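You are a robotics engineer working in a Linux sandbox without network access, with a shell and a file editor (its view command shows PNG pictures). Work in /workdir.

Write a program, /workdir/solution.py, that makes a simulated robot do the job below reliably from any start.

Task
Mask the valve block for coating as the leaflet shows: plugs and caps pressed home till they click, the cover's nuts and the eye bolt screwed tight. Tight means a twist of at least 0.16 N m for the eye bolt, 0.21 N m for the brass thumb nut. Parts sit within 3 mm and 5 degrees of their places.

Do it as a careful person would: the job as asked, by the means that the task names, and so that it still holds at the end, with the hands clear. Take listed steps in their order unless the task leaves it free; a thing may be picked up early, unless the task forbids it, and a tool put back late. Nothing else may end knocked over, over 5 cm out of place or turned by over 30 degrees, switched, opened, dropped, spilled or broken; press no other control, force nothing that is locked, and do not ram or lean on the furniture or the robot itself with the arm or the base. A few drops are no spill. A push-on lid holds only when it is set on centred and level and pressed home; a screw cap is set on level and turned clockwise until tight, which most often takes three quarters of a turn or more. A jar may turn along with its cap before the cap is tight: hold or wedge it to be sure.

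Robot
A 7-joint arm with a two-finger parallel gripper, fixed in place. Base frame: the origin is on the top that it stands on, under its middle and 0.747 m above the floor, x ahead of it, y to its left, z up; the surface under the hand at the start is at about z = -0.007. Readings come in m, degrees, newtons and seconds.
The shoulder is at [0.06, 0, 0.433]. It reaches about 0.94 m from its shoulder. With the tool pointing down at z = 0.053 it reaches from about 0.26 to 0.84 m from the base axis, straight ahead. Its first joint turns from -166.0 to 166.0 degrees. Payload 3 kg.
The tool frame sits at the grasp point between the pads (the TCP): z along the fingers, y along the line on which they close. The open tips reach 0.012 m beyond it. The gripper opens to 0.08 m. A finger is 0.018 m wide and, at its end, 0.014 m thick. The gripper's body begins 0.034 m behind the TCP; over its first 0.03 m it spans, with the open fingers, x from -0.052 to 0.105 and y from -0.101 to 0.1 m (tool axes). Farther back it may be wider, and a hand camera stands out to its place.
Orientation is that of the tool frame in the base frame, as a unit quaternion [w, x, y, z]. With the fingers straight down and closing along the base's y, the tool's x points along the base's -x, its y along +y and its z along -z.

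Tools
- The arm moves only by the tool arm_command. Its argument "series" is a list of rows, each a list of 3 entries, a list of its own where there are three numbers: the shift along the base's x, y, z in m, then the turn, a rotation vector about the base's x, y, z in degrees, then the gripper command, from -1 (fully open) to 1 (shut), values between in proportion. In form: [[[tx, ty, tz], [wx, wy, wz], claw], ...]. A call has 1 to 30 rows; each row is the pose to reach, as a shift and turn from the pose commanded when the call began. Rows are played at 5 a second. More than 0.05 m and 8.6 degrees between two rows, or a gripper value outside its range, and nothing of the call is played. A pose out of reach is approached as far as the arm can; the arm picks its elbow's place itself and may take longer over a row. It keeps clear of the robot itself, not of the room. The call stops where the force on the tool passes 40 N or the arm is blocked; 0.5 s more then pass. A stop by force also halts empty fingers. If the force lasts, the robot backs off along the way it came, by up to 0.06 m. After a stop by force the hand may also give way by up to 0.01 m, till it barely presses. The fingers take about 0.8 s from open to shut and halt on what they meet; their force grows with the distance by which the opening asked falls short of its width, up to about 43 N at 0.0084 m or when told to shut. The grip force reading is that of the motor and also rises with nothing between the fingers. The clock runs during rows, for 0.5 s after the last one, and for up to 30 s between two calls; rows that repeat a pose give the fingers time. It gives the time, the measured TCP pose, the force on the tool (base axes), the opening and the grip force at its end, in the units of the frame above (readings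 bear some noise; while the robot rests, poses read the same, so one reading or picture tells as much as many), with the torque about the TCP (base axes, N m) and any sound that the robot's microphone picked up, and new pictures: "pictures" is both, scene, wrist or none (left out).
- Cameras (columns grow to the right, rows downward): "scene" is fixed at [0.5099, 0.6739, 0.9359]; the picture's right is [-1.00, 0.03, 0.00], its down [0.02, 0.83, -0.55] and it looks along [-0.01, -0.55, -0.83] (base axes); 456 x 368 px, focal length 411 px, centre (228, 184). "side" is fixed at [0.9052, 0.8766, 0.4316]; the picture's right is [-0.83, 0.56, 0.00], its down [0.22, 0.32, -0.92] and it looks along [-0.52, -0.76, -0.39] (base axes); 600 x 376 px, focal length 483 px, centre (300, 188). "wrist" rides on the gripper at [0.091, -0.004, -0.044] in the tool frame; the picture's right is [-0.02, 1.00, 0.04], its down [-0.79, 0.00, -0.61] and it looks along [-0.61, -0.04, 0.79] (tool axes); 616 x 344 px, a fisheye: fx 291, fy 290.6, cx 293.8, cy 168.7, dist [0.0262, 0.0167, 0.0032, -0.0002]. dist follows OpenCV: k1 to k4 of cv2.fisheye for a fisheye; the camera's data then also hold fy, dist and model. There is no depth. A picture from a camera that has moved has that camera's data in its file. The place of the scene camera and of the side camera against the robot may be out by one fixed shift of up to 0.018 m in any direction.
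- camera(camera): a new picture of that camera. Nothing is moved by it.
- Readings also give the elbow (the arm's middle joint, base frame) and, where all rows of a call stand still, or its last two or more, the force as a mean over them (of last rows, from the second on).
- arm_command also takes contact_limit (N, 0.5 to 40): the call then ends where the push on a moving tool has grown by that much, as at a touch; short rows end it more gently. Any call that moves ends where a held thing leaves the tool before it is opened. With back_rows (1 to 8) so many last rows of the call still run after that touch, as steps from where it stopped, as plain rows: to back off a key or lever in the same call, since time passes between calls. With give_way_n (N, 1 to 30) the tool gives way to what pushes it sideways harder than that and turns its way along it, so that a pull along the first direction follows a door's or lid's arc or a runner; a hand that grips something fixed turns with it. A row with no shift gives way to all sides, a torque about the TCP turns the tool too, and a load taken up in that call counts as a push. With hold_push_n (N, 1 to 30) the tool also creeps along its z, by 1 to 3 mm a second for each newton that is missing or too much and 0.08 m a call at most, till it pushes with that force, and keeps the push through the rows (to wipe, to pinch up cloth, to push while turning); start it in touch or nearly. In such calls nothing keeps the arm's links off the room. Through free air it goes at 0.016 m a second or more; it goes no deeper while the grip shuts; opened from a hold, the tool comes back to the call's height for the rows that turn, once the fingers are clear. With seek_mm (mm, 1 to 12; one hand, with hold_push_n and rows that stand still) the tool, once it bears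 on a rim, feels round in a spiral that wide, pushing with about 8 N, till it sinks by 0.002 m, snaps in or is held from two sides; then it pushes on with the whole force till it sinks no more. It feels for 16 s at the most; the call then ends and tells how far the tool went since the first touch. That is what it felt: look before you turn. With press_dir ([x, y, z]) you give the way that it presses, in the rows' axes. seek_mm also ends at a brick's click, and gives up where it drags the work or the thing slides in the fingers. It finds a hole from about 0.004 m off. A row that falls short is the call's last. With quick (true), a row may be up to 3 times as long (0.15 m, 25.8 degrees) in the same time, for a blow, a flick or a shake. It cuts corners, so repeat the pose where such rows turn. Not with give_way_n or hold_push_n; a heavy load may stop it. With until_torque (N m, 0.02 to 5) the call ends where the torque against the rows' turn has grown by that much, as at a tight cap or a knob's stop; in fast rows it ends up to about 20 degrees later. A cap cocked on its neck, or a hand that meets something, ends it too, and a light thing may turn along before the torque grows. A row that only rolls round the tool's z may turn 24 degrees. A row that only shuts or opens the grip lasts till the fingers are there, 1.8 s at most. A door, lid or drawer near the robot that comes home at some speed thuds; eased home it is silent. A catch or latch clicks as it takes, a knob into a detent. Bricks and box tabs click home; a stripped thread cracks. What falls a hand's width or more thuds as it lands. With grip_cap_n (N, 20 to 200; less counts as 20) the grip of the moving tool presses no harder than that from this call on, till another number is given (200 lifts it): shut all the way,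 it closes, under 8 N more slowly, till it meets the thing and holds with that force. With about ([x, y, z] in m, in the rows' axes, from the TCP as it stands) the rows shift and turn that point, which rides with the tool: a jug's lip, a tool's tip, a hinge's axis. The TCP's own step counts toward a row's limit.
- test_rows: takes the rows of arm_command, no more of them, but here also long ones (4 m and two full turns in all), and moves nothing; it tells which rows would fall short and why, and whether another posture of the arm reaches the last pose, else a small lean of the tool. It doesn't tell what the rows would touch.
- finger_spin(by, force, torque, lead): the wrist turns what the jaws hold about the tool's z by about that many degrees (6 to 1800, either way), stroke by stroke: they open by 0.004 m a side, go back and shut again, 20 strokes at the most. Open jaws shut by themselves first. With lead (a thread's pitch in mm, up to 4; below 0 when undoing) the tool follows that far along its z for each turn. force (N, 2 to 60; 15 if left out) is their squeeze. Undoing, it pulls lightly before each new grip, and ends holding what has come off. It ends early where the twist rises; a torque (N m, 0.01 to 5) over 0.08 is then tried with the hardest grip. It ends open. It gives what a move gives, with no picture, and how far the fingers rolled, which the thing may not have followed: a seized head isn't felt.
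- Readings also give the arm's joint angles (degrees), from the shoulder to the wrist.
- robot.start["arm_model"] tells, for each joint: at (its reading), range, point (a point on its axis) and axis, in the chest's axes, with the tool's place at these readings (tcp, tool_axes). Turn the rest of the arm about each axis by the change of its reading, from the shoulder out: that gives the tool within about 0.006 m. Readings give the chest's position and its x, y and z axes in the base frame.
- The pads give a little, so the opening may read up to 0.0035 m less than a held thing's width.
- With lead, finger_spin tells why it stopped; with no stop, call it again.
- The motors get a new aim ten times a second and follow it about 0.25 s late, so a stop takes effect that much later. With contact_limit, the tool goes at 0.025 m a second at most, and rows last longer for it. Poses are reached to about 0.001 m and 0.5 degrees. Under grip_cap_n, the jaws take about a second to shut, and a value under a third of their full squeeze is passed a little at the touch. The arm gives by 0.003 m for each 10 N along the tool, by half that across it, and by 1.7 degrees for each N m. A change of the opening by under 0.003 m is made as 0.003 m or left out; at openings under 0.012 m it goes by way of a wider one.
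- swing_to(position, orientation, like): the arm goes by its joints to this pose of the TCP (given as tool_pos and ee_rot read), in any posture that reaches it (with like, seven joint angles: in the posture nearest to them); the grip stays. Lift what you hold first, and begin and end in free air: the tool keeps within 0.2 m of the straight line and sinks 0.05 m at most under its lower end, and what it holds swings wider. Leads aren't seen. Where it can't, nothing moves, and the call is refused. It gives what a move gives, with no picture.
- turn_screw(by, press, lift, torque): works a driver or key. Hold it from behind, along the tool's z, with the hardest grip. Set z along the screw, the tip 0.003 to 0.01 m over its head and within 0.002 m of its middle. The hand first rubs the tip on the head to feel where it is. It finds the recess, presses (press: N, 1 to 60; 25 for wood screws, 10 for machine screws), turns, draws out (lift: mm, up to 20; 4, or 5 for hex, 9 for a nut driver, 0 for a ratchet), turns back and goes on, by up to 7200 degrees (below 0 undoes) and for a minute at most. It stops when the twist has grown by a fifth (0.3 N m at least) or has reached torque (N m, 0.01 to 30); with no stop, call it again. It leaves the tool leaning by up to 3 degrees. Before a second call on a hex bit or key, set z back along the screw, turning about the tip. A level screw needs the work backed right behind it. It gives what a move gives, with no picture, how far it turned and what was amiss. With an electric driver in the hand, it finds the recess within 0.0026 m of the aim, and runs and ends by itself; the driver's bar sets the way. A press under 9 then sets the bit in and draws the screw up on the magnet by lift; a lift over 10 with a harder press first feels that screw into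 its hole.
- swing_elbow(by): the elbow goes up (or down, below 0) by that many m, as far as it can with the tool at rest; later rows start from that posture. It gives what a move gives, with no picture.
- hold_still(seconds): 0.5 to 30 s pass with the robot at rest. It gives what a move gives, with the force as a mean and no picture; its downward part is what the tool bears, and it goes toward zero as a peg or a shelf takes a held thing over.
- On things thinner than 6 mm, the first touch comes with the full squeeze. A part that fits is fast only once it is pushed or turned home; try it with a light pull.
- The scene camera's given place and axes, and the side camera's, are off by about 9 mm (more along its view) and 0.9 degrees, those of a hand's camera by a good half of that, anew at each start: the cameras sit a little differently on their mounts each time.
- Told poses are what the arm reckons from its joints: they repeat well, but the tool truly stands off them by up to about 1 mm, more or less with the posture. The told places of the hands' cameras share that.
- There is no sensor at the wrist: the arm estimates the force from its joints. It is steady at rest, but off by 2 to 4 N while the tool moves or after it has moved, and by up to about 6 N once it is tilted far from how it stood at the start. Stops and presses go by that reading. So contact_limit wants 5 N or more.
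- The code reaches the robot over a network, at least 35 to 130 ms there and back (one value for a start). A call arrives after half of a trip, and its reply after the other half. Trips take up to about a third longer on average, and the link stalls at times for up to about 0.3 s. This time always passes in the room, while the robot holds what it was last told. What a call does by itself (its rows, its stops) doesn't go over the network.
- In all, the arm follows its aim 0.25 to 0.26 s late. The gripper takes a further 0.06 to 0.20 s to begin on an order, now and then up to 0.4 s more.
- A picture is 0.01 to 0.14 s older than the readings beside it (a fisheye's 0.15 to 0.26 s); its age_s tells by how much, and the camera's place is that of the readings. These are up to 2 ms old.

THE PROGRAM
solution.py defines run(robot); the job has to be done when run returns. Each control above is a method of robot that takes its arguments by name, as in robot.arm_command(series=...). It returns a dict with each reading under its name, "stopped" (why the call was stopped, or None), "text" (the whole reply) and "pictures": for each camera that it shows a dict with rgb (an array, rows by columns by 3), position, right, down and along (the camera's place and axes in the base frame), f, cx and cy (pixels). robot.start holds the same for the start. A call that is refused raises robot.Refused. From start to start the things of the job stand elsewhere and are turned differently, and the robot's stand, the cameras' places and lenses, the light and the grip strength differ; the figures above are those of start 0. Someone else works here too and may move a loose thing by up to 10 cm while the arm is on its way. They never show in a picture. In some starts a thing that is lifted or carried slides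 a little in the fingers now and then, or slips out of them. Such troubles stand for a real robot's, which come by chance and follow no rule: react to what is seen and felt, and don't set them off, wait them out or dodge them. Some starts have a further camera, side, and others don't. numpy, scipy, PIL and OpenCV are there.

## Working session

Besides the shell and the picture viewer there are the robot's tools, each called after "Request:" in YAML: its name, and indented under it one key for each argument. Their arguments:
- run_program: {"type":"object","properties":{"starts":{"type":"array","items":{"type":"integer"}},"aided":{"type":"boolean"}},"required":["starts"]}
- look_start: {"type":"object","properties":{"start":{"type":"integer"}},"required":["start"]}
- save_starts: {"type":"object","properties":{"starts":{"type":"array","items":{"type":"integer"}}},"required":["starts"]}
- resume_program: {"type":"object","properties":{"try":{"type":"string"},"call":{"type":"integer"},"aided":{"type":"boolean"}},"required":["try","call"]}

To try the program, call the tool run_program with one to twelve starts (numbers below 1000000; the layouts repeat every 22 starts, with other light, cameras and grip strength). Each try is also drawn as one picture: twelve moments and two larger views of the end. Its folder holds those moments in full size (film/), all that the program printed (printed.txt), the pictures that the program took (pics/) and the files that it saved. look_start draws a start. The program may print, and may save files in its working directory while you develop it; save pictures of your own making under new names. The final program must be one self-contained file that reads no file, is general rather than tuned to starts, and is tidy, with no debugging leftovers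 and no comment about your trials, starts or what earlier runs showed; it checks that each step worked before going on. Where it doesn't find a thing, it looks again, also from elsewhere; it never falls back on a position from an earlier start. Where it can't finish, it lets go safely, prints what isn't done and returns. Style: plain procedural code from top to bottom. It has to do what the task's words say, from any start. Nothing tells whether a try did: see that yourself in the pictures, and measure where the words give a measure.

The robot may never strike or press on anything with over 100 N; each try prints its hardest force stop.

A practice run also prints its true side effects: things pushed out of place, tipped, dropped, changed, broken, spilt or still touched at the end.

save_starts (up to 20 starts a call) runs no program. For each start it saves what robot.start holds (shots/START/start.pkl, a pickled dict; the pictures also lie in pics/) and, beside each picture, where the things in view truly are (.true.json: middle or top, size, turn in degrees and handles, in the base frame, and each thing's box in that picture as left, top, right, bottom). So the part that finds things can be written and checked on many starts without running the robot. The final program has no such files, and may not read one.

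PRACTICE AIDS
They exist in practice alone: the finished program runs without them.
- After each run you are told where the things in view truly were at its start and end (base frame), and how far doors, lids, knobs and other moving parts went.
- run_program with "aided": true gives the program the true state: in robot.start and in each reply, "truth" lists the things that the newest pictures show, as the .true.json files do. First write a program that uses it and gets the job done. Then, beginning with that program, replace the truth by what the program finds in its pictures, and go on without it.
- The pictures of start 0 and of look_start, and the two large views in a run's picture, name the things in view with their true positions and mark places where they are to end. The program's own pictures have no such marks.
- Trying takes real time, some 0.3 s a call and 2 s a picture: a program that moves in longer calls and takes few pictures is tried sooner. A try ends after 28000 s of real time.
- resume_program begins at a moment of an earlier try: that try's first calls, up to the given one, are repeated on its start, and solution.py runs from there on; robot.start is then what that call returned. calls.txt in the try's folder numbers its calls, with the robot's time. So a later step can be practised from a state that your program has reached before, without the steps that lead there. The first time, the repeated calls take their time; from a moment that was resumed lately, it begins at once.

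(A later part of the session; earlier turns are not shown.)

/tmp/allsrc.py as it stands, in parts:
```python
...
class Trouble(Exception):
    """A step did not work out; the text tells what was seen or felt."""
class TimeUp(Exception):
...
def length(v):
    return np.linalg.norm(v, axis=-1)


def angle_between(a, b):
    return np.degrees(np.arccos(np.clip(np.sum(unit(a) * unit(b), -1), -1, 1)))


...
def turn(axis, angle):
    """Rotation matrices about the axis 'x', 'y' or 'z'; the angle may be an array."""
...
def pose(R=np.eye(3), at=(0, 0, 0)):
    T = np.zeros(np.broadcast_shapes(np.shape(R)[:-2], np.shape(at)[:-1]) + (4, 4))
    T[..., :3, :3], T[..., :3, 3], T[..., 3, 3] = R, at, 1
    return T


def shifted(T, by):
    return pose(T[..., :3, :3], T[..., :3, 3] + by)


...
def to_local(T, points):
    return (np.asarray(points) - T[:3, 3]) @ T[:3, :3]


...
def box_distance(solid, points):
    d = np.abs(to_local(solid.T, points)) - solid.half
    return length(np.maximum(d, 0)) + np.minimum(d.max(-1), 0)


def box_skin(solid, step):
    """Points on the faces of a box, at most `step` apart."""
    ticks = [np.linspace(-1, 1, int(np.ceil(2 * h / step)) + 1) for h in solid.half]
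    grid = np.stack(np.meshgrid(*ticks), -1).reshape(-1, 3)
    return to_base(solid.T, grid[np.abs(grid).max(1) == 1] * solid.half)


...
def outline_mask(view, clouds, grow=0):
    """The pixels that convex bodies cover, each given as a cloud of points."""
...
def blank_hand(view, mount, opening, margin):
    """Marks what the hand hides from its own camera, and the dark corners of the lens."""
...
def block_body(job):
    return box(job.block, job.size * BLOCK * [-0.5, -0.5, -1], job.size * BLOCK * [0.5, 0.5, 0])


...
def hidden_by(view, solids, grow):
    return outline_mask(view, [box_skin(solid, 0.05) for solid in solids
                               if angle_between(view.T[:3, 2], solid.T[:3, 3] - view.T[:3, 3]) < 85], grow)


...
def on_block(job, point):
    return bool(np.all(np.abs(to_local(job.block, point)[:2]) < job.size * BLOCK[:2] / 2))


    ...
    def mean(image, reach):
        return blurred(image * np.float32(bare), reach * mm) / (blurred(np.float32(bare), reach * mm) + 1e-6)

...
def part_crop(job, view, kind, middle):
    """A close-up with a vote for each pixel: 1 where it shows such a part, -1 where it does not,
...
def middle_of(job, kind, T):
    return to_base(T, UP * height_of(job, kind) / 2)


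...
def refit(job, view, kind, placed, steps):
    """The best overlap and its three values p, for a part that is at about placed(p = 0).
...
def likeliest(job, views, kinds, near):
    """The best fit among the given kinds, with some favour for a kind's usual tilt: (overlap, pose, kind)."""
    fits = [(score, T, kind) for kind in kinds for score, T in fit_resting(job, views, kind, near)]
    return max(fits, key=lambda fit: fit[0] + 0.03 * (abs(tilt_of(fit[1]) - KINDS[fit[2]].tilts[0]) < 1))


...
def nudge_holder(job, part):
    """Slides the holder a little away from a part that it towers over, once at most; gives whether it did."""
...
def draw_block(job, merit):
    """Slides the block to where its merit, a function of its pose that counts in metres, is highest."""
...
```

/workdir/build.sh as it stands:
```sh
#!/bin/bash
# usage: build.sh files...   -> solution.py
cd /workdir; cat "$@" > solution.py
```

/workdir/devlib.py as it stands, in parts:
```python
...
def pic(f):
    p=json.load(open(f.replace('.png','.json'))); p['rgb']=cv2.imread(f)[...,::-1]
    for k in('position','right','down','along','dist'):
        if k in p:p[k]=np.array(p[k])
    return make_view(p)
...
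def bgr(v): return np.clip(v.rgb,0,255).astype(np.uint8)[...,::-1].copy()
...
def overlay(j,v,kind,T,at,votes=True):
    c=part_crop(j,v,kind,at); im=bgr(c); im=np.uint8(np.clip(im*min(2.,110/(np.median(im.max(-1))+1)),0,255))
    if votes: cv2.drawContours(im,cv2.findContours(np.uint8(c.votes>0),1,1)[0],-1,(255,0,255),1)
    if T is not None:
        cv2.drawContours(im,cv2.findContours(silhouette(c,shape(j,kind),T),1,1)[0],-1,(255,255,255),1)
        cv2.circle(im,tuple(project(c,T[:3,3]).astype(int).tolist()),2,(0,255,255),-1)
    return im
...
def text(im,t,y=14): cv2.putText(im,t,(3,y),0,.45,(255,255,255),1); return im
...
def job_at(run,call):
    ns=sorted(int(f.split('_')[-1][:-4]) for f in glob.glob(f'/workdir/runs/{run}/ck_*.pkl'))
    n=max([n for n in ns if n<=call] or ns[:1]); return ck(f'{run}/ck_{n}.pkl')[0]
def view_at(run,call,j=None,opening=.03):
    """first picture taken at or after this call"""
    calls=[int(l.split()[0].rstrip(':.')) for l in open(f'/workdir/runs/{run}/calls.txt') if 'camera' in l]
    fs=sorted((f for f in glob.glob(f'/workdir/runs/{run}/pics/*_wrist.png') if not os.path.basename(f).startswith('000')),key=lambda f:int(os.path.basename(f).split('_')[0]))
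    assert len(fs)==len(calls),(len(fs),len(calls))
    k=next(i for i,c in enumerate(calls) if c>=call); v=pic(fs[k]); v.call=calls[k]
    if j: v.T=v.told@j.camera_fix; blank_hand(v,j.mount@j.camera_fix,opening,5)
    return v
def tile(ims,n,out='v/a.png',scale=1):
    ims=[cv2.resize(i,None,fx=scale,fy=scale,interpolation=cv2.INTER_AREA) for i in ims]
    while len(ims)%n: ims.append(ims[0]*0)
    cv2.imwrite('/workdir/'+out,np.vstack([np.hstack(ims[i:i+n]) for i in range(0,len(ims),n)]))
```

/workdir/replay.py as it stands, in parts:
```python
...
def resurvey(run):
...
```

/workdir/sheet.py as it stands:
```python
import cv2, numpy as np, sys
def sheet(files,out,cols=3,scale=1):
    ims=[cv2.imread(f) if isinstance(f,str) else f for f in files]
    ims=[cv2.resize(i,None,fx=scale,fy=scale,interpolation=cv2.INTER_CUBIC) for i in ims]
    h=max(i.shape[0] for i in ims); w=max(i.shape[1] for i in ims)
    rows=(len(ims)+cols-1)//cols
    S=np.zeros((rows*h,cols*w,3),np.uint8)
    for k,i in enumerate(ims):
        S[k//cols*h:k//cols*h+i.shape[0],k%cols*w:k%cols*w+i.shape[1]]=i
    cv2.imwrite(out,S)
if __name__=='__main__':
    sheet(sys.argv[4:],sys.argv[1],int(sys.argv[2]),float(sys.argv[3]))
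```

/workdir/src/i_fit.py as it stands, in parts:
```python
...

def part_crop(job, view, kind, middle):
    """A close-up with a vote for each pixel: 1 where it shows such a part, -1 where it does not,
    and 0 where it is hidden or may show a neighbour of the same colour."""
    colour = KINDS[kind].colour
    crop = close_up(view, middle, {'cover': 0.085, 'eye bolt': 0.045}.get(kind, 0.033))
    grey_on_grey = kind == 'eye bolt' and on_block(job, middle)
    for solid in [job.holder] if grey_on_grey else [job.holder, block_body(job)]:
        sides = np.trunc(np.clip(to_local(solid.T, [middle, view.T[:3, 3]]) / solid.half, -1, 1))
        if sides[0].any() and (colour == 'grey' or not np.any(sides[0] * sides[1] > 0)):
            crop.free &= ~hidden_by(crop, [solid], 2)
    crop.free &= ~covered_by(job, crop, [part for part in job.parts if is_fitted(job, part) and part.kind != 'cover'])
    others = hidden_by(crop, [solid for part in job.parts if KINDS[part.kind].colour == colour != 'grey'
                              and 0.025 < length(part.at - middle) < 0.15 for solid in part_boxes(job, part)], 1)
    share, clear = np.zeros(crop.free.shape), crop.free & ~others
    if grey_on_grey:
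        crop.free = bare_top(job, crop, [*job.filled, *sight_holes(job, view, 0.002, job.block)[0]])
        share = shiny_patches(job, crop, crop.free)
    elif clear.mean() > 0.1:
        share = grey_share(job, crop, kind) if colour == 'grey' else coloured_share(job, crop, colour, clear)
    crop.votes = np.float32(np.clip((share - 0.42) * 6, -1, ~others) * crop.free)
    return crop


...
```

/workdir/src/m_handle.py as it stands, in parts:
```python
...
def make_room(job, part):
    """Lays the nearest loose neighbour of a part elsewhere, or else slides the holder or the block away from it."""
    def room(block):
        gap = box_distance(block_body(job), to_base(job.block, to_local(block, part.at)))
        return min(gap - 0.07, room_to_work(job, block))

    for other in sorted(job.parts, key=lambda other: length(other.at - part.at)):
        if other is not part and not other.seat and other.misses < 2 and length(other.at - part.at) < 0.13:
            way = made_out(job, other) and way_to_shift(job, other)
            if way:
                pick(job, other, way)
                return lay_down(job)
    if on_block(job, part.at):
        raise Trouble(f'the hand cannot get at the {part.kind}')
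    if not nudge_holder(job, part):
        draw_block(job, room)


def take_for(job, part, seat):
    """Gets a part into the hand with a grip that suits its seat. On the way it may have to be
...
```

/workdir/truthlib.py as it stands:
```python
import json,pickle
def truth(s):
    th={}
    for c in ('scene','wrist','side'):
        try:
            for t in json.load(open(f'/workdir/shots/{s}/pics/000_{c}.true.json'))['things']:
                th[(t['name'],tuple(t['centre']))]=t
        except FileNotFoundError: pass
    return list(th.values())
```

```bash
cd /workdir && cat replay.py; sed -n 1,50p devlib.py | cut -c1-220
```

```text
import devlib
from devlib import *
def resurvey(run):
    s=int(run.split('start')[1]); f=f'/workdir/v/sv_{run}.pkl'
    if os.path.exists(f): return Unp(open(f,'rb')).load()
    st=pickle.load(open(f'/workdir/shots/{s}/start.pkl','rb'))
    job=new_job(Record(start=st)); last=[0]
    def fake(job,*a,**k):
        v=view_at(run,last[0]+1); last[0]=v.call; v.T=v.told@job.camera_fix
        blank_hand(v,job.mount@job.camera_fix,.08,5 if job.calibrated else 25); return v
    old=devlib.look_at; devlib.look_at=fake
    survey(job); devlib.look_at=old; job.robot=None
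    pickle.dump(job,open(f,'wb')); return job
import glob,pickle,sys,time,os,json
import numpy as np, cv2
from sheet import sheet
from truthlib import truth
np.set_printoptions(precision=4,suppress=True,linewidth=200)
_src=''.join(open(f).read() for f in sorted(glob.glob('/workdir/src/*.py')))
open('/tmp/allsrc.py','w').write(_src)
exec(compile(_src,'/tmp/allsrc.py','exec'))
def rpose(r): return pose(Rotation.from_quat(r['ee_rot'],scalar_first=True).as_matrix(),r['tool_pos'])
def lookout(s):
    st,log=pickle.load(open(glob.glob(f'/workdir/runs/00[5-7]_start{s}/log.pkl')[0],'rb'))
    vs=[]
    for r,p in log:
        v=make_view(p); blank_hand(v,inverse(rpose(r))@v.told,.08,25); vs.append(v)
    return vs
def show(log): return np.clip(np.exp(log)-8,0,255).astype(np.uint8)[...,::-1].copy()
def gray(a,lo,hi): return cv2.cvtColor(np.clip((a-lo)/(hi-lo)*255,0,255).astype(np.uint8),cv2.COLOR_GRAY2BGR)
def pic(f):
    p=json.load(open(f.replace('.png','.json'))); p['rgb']=cv2.imread(f)[...,::-1]
    for k in('position','right','down','along','dist'):
        if k in p:p[k]=np.array(p[k])
    return make_view(p)
def drawbox(im,v,b,col=(0,255,0)):
    import itertools
    C=np.array(list(itertools.product((-1,1),repeat=3)))
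    for a in C:
        for c in C:
            if (a!=c).sum()==1:
                P=to_base(b.T,np.linspace(a,c,8)*b.half); cv2.polylines(im,[np.round(project(v,P)*8).astype(np.int32)],False,col,1,cv2.LINE_AA,3)
def bgr(v): return np.clip(v.rgb,0,255).astype(np.uint8)[...,::-1].copy()
def fat(d):
    v=Record(**d); v.rgb=v.rgb.astype(np.float32); v.log=np.log(cv2.GaussianBlur(v.rgb,(0,0),.6)+8); v.free=v.free.astype(np.float32); return v
def loadrun(d):
    job,views,close=pickle.load(open(d+'/log.pkl','rb'))
    return job,[fat(v) for v in views],[(p,fat(a),fat(b)) for p,a,b in close]
def overlay(j,v,kind,T,at,votes=True):
    c=part_crop(j,v,kind,at); im=bgr(c); im=np.uint8(np.clip(im*min(2.,110/(np.median(im.max(-1))+1)),0,255))
    if votes: cv2.drawContours(im,cv2.findContours(np.uint8(c.votes>0),1,1)[0],-1,(255,0,255),1)
    if T is not None:
        cv2.drawContours(im,cv2.findContours(silhouette(c,shape(j,kind),T),1,1)[0],-1,(255,255,255),1)
        cv2.circle(im,tuple(project(c,T[:3,3]).astype(int).tolist()),2,(0,255,255),-1)
    return im
NAMES={'red':'red','blu':'blue','gre':'green','yel':'cap','bra':'nut','eye':'eye bolt','fla':'cover'}
def text(im,t,y=14): cv2.putText(im,t,(3,y),0,.45,(255,255,255),1); return im
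class Unp(pickle.Unpickler):
    def find_class(s,m,n): return Record if n in('Record','SimpleNamespace') else super().find_class(m,n)
def ck(p): return Unp(open('/workdir/runs/'+p,'rb')).load()
def job_at(run,call):
    ns=sorted(int(f.split('_')[-1][:-4]) for f in glob.glob(f'/workdir/runs/{run}/ck_*.pkl'))
    n=max([n for n in ns if n<=call] or ns[:1]); return ck(f'{run}/ck_{n}.pkl')[0]
```

Request:
save_starts:
  starts: [229]

```text
shots/229: start.pkl, pics/000_scene.true.json, pics/000_wrist.true.json, pics/000_side.true.json
```

```bash
cd /workdir && grep -n "def hidden_by" -A16 src/*.py | cut -d- -f3-; cat > t51.py <<'EOF'
from replay import *
run='061_start229'; j=resurvey(run)
def V(n):
    v=pic(f'runs/{run}/pics/{n}_wrist.png'); v.T=v.told@j.camera_fix; blank_hand(v,j.mount@j.camera_fix,.03,5); return v
at=np.array([.199,.199,.004]); a,b=V(827),V(831)
sc,T,k=likeliest(j,[a,b],['cap'],at); print(sc,middle_of(j,k,T),j.block[:3,3],j.size)
ims=[overlay(j,v,'cap',T,at) for v in (a,b)]
for n in (837,910,929):
    v=V(n); m=middle_of(j,'cap',T)
    print(n,refit(j,v,'cap',lambda p:pose(turn('z',p[2]),m+[p[0],p[1],0])@shifted(T,-m),[.001,.001,3]))
    s=block_body(j); print(np.trunc(np.clip(to_local(s.T,[m,v.T[:3,3]])/s.half,-1,1)),to_local(s.T,[m,v.T[:3,3]])/s.half)
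    im=overlay(j,v,'cap',T,at); c=part_crop(j,v,'cap',at); im[~c.free]//=2; ims.append(im)
tile(ims,5)
EOF
python3 t51.py
```

```text
src/g_around.py:50:def hidden_by(view, solids, grow):
    return outline_mask(view, [box_skin(solid, 0.05) for solid in solids
                               if angle_between(view.T[:3, 2], solid.T[:3, 3] - view.T[:3, 3]) < 85], grow)


def edge_slopes(view, grid, free):
    """How the picture's colour changes over a level grid: the products xx, xy, yy and a weight."""
    pixels = project(view, grid)
    log, weight = from_above(view, grid)
    log = blurred(log + 1.5 * tint(log), 0.7)
    gy, gx = np.gradient(log, axis=(0, 1))
    weight = np.sqrt(weight) * grown(sample(free, pixels) > 0.99, -2)
    return (gx * gx).mean(-1), (gx * gy).mean(-1), (gy * gy).mean(-1), weight


def holder_guesses(job, views, frees):
    """Yields places where four edges could be the top of the holder, on any of its faces: (score, box)."""
0.9921717892467014 [0.1989 0.1986 0.0039] [0.3691 0.246  0.034 ] 0.966694810998233
837 (np.float64(0.5725325584173152), array([-0.0031,  0.0005, -2.7559]))
[[-1. -0. -0.]
 [-0. -0.  1.]] [[-1.3353 -0.9644 -0.6041]
 [-0.6113 -0.7452  3.0467]]
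910 (np.float64(0.54842609917616), array([-0.0018,  0.0005,  0.5824]))
[[-1. -0. -0.]
 [-0. -0.  1.]] [[-1.3353 -0.9644 -0.6041]
 [-0.6106 -0.725   3.0319]]
929 (np.float64(0.8344047178285815), array([-0.0002,  0.0006,  1.1939]))
[[-1. -0. -0.]
 [-0. -1.  1.]] [[-1.3353 -0.9644 -0.6041]
 [-0.6397 -1.1031  3.0452]]
```

View /workdir/v/a.png

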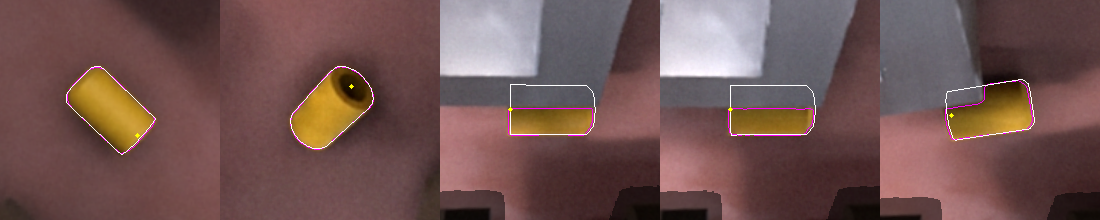

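```bash
cd /workdir && grep -n "def outline_mask" -A14 src/*.py | cut -d- -f3-; grep -n "def project" -A14 src/*.py | cut -d- -f3-; grep -n "hidden_by\|outline_mask" src/*.py | cut -c1-200
```

```text
src/b_pictures.py:51:def outline_mask(view, clouds, grow=0):
    """The pixels that convex bodies cover, each given as a cloud of points."""
    mask = np.zeros(view.rgb.shape[:2], np.uint8)
    for cloud in clouds:
        pixels = np.clip(project(view, cloud), -2000, 2000)
        cv2.fillConvexPoly(mask, cv2.convexHull(np.round(pixels * 8).astype(np.int32)), 1, shift=3)
    return grown(mask, grow)


def grown(mask, by):
    disc = cv2.getStructuringElement(cv2.MORPH_ELLIPSE, (2 * abs(by) + 1,) * 2)
    return (cv2.dilate if by > 0 else cv2.erode)(mask.astype(np.uint8), disc) > 0


def blank_hand(view, mount, opening, margin):
src/b_pictures.py:21:def project(view, points):
    """The pixels (column, row) at which points of the base frame are seen."""
    c = to_local(view.T, points)
    across = length(c[..., :2]) + 1e-12
    gain = lens_radius(view, np.arctan2(across, c[..., 2])) / across
    return view.centre + view.focal * c[..., :2] * gain[..., None]


def rays(view, pixels):
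    """The directions in the base frame along which pixels look."""
    flat = (np.asarray(pixels, float) - view.centre) / view.focal
    table = np.linspace(0, 1.5, 1500)
    off_axis = np.interp(length(flat), lens_radius(view, table), table)[..., None]
    return np.concatenate([unit(flat) * np.sin(off_axis), np.cos(off_axis)], -1) @ view.T[:3, :3].T

src/b_pictures.py:51:def outline_mask(view, clouds, grow=0):
src/b_pictures.py:75:    hidden = outline_mask(view, [to_base(tool, cloud) for cloud in clouds], margin)
src/g_around.py:50:def hidden_by(view, solids, grow):
src/g_around.py:51:    return outline_mask(view, [box_skin(solid, 0.05) for solid in solids
src/g_around.py:98:    crop.free &= ~hidden_by(crop, [block_body(job), job.leaflet, STAND[0]], 2)
src/g_around.py:99:    mask = hidden_by(crop, [holder], 0)
src/g_around.py:105:    frees = [view.free * ~hidden_by(view, [block_body(job), job.leaflet, STAND[0]], 2) for view in views]
src/h_parts.py:104:    return outline_mask(view, [(to_base(part.T, piece[::2]) + margin).reshape(-1, 3)
src/h_parts.py:116:    return hidden_by(view, [strip], 0) & ~outline_mask(view, rims) & ~fitted & (view.free > 0.5)
src/h_parts.py:148:    block = hidden_by(view, [block_body(job), *block_fittings(job)], 2)
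src/h_parts.py:149:    ground = (length(hue - job.hues['bench']) < 0.17) | block | hidden_by(view, [job.holder], 2)
src/h_parts.py:180:    free = (view.free > 0.5) & ~hidden_by(view, [job.leaflet, *STAND[:3]], 3)
src/i_fit.py:24:            crop.free &= ~hidden_by(crop, [solid], 2)
src/i_fit.py:26:    others = hidden_by(crop, [solid for part in job.parts if KINDS[part.kind].colour == colour != 'grey'
```

```bash
cd /workdir && grep -n "def lens_radius" -A8 src/*.py | cut -d- -f3-; grep -n "def angle_between" -A4 src/*.py | cut -d- -f3-; sed -n 92,112p src/g_around.py; grep -n "def way_to_shift" -A32 src/*.py | cut -d- -f3-
```

```text
src/b_pictures.py:15:def lens_radius(view, off_axis):
    if view.fisheye is None:
        return np.tan(np.minimum(off_axis, 1.5))
    return off_axis * np.polyval(np.r_[view.fisheye[::-1], 1], np.minimum(off_axis, 1.5) ** 2)


def project(view, points):
    """The pixels (column, row) at which points of the base frame are seen."""
    c = to_local(view.T, points)
src/a_head.py:45:def angle_between(a, b):
    return np.degrees(np.arccos(np.clip(np.sum(unit(a) * unit(b), -1), -1, 1)))


def bearing(v):

def holder_in_view(job, view, holder):
    """How well a view shows the place of a box, and how much of its outline is an edge there; both from 0 to 1."""
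    if not well_seen(view, holder.T[:3, 3]):
        return 0, 0
    crop = close_up(view, holder.T[:3, 3], 0.125)
    crop.free &= ~hidden_by(crop, [block_body(job), job.leaflet, STAND[0]], 2)
    mask = hidden_by(crop, [holder], 0)
    return crop.free[mask].mean() ** 2, outline_match(crop, mask)


def find_holder(job, views):
    """The wooden holder, by the edges of its top and by its whole outline: (score, its box)."""
    frees = [view.free * ~hidden_by(view, [block_body(job), job.leaflet, STAND[0]], 2) for view in views]
    found = []
    for score, holder in holder_guesses(job, views, frees):
        shown, match = np.transpose([holder_in_view(job, view, holder) for view in views])
        found.append((score * (shown @ match) / (shown.sum() + 0.5), holder))
    return max(found, key=lambda pair: pair[0])


src/k_grasp.py:153:def way_to_shift(job, part):
    """The best way to take a part just to lay it elsewhere, or None. Square grips are tried first,
    then others, and last such as lie close to the roomiest of these."""
    corners, pitches = to_base(part.T, np.vstack(shape(job, part.kind))), (-53, -45, -30, -15, 0, 10, 20, 30)
    choices = np.array(list(product((0, 180), pitches, (0, -10, 10), [0], [0])))
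    is_covered = plate_gap(part.at) < 0.005
    for stage in range(9 if is_covered else 6):
        grips = [(choice, *shifting_grip(job, part, corners, *choice)) for choice in choices]
        choices, poses, openings, costs = map(np.array, zip(*(grip for grip in grips if grip[3] < np.inf)))
        way = first(from_overhead(job, part, poses, openings, costs))
        if way and (stage or way.cost < 3.5):
            return way
        if stage:
            roomiest = choices[np.argsort(-hand_gaps(job, obstacles(job, part), poses, openings))[:25]]
            choices = job.chance.normal(np.repeat(roomiest, 30, 0), [5, 4, 4, 0.25, 0.3 * is_covered])
            choices[:, 2:] = np.clip(choices[:, 2:], [-14, -1, 0], [14, 1, 1])
        else:
            choices = np.array(list(product(range(0, 360, 15), pitches, (0, -10, 10), (0, -0.5, 0.5, -1, 1), [0])))
    return None


def righted(job):
    """The tool's turn that has the held part as nearly upright as the bench allows."""
    turns = tool_turn(0, np.arange(-60, 45))
    load = np.vstack([to_base(job.in_hand, np.vstack(shape(job, job.held.kind))), FINGER_SKIN])
    turns = turns[(turns[:, 2] @ HAND_SKIN.T).min(1) > (turns[:, 2] @ load.T).min(1) + 0.005]
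    return turns[np.argmax(turns[:, 2] @ job.in_hand[:3, 2])]


def free_spots(job, part):
    """Places on the bench with room around them, the handiest first."""
    grid = level_grid(np.r_[job.middle[:2], job.bench], 0.42, 0.02).reshape(-1, 3)
    gaps = [box_distance(solid, grid + UP * lift) for solid in obstacles(job, part) for lift in (0.01, 0.08)]
```

```bash
cd /workdir && python3 - <<'EOF'
def sub(p,old,new):
    s=open(p).read(); assert s.count(old)==1,old; open(p,'w').write(s.replace(old,new))
sub('src/i_fit.py','''def part_crop(job''','''def screened_by(crop, solid):
    """The pixels of a close-up that a box covers, also where it reaches past the camera."""
    skin = box_skin(solid, 0.02)
    ahead = skin[angle_between(skin - crop.T[:3, 3], crop.T[:3, 2]) < 70]
    return outline_mask(crop, [ahead] if len(ahead) else [], 2)


def part_crop(job''')
sub('src/i_fit.py','~hidden_by(crop, [solid], 2)','~screened_by(crop, solid)')
sub('src/m_handle.py','''    if on_block(job, part.at):
        raise Trouble(f'the hand cannot get at the {part.kind}')
    if not nudge_holder(job, part):
        draw_block(job, room)
''','''    if on_block(job, part.at):
        raise Trouble(f'the hand cannot get at the {part.kind}')
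    if not nudge_holder(job, part):
        if box_distance(block_body(job), part.at) > 0.1:
            raise Trouble(f'the {part.kind} lies out of reach')
        draw_block(job, room)
''')
EOF
python3 t51.py; cp v/a.png v/b.png
cat > t52.py <<'EOF'
# old against new masks on the close looks of two logged runs
import devlib
from devlib import *
new=devlib.screened_by; old=lambda c,s:hidden_by(c,[s],2)
ims=[]; n=0; d=0
for run in ('060_start224','060_start214','052_start180','052_start186'):
    calls=[int(l.split()[0]) for l in open(f'runs/{run}/calls.txt') if 'camera' in l]
    for c in calls[12:]:
        j=job_at(run,c); v=view_at(run,c,j)
        for p in j.parts:
            if p.seat or length(p.at-v.T[:3,3])>.22 or angle_between(v.T[:3,2],p.at-v.T[:3,3])>25: continue
            devlib.screened_by=old; a=part_crop(j,v,p.kind,p.at); devlib.screened_by=new; b=part_crop(j,v,p.kind,p.at); n+=1
            if (a.free^b.free).mean()>.01:
                d+=1; im=bgr(a); im[a.free&~b.free,1]=200; im[b.free&~a.free,2]=255; ims.append(text(im,f'{run[-3:]} {c} {p.kind}'))
print(n,d); tile(ims[:24],6)
EOF
python3 t52.py
```

```text
0.9921717892467014 [0.1989 0.1986 0.0039] [0.3691 0.246  0.034 ] 0.966694810998233
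837 (np.float64(0.8850234217376871), array([-0.    ,  0.0006,  0.2614]))
[[-1. -0. -0.]
 [-0. -0.  1.]] [[-1.3353 -0.9644 -0.6041]
 [-0.6113 -0.7452  3.0467]]
910 (np.float64(0.8848368363008761), array([-0.0001,  0.0007, -0.4982]))
[[-1. -0. -0.]
 [-0. -0.  1.]] [[-1.3353 -0.9644 -0.6041]
 [-0.6106 -0.725   3.0319]]
929 (np.float64(0.9473075057415762), array([ 0.0001,  0.0006, -1.1163]))
[[-1. -0. -0.]
 [-0. -1.  1.]] [[-1.3353 -0.9644 -0.6041]
 [-0.6397 -1.1031  3.0452]]
332 3
```

View /workdir/v/a.png

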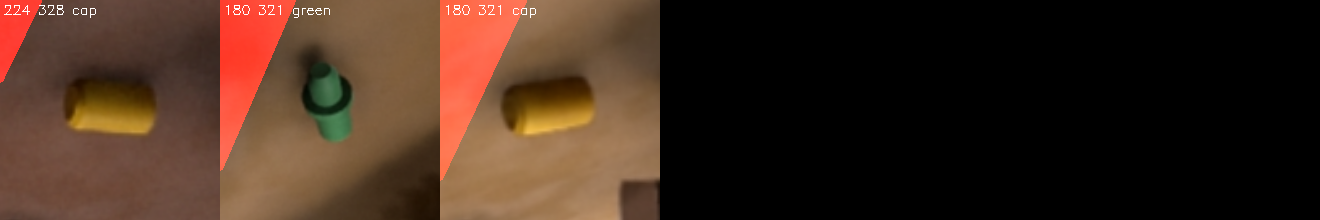

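```bash
cd /workdir && ./build.sh src/*.py && python3 lint.py | head -6 | cut -c1-120 && python3 -c "import solution" && cp solution.py good/final_d.py && rm -rf good/src062 && cp -r src good/src062 && grep -c "pickle\|open(" solution.py
```

```text
unused top ['run']
undefined top solid
undefined top _
undefined top x
undefined top y
set never read ['atol', 'contact_limit', 'default', 'endpoint', 'f_scale', 'fatol', 'grip_cap_n', 'hold_push_n', 'indexi
0
```

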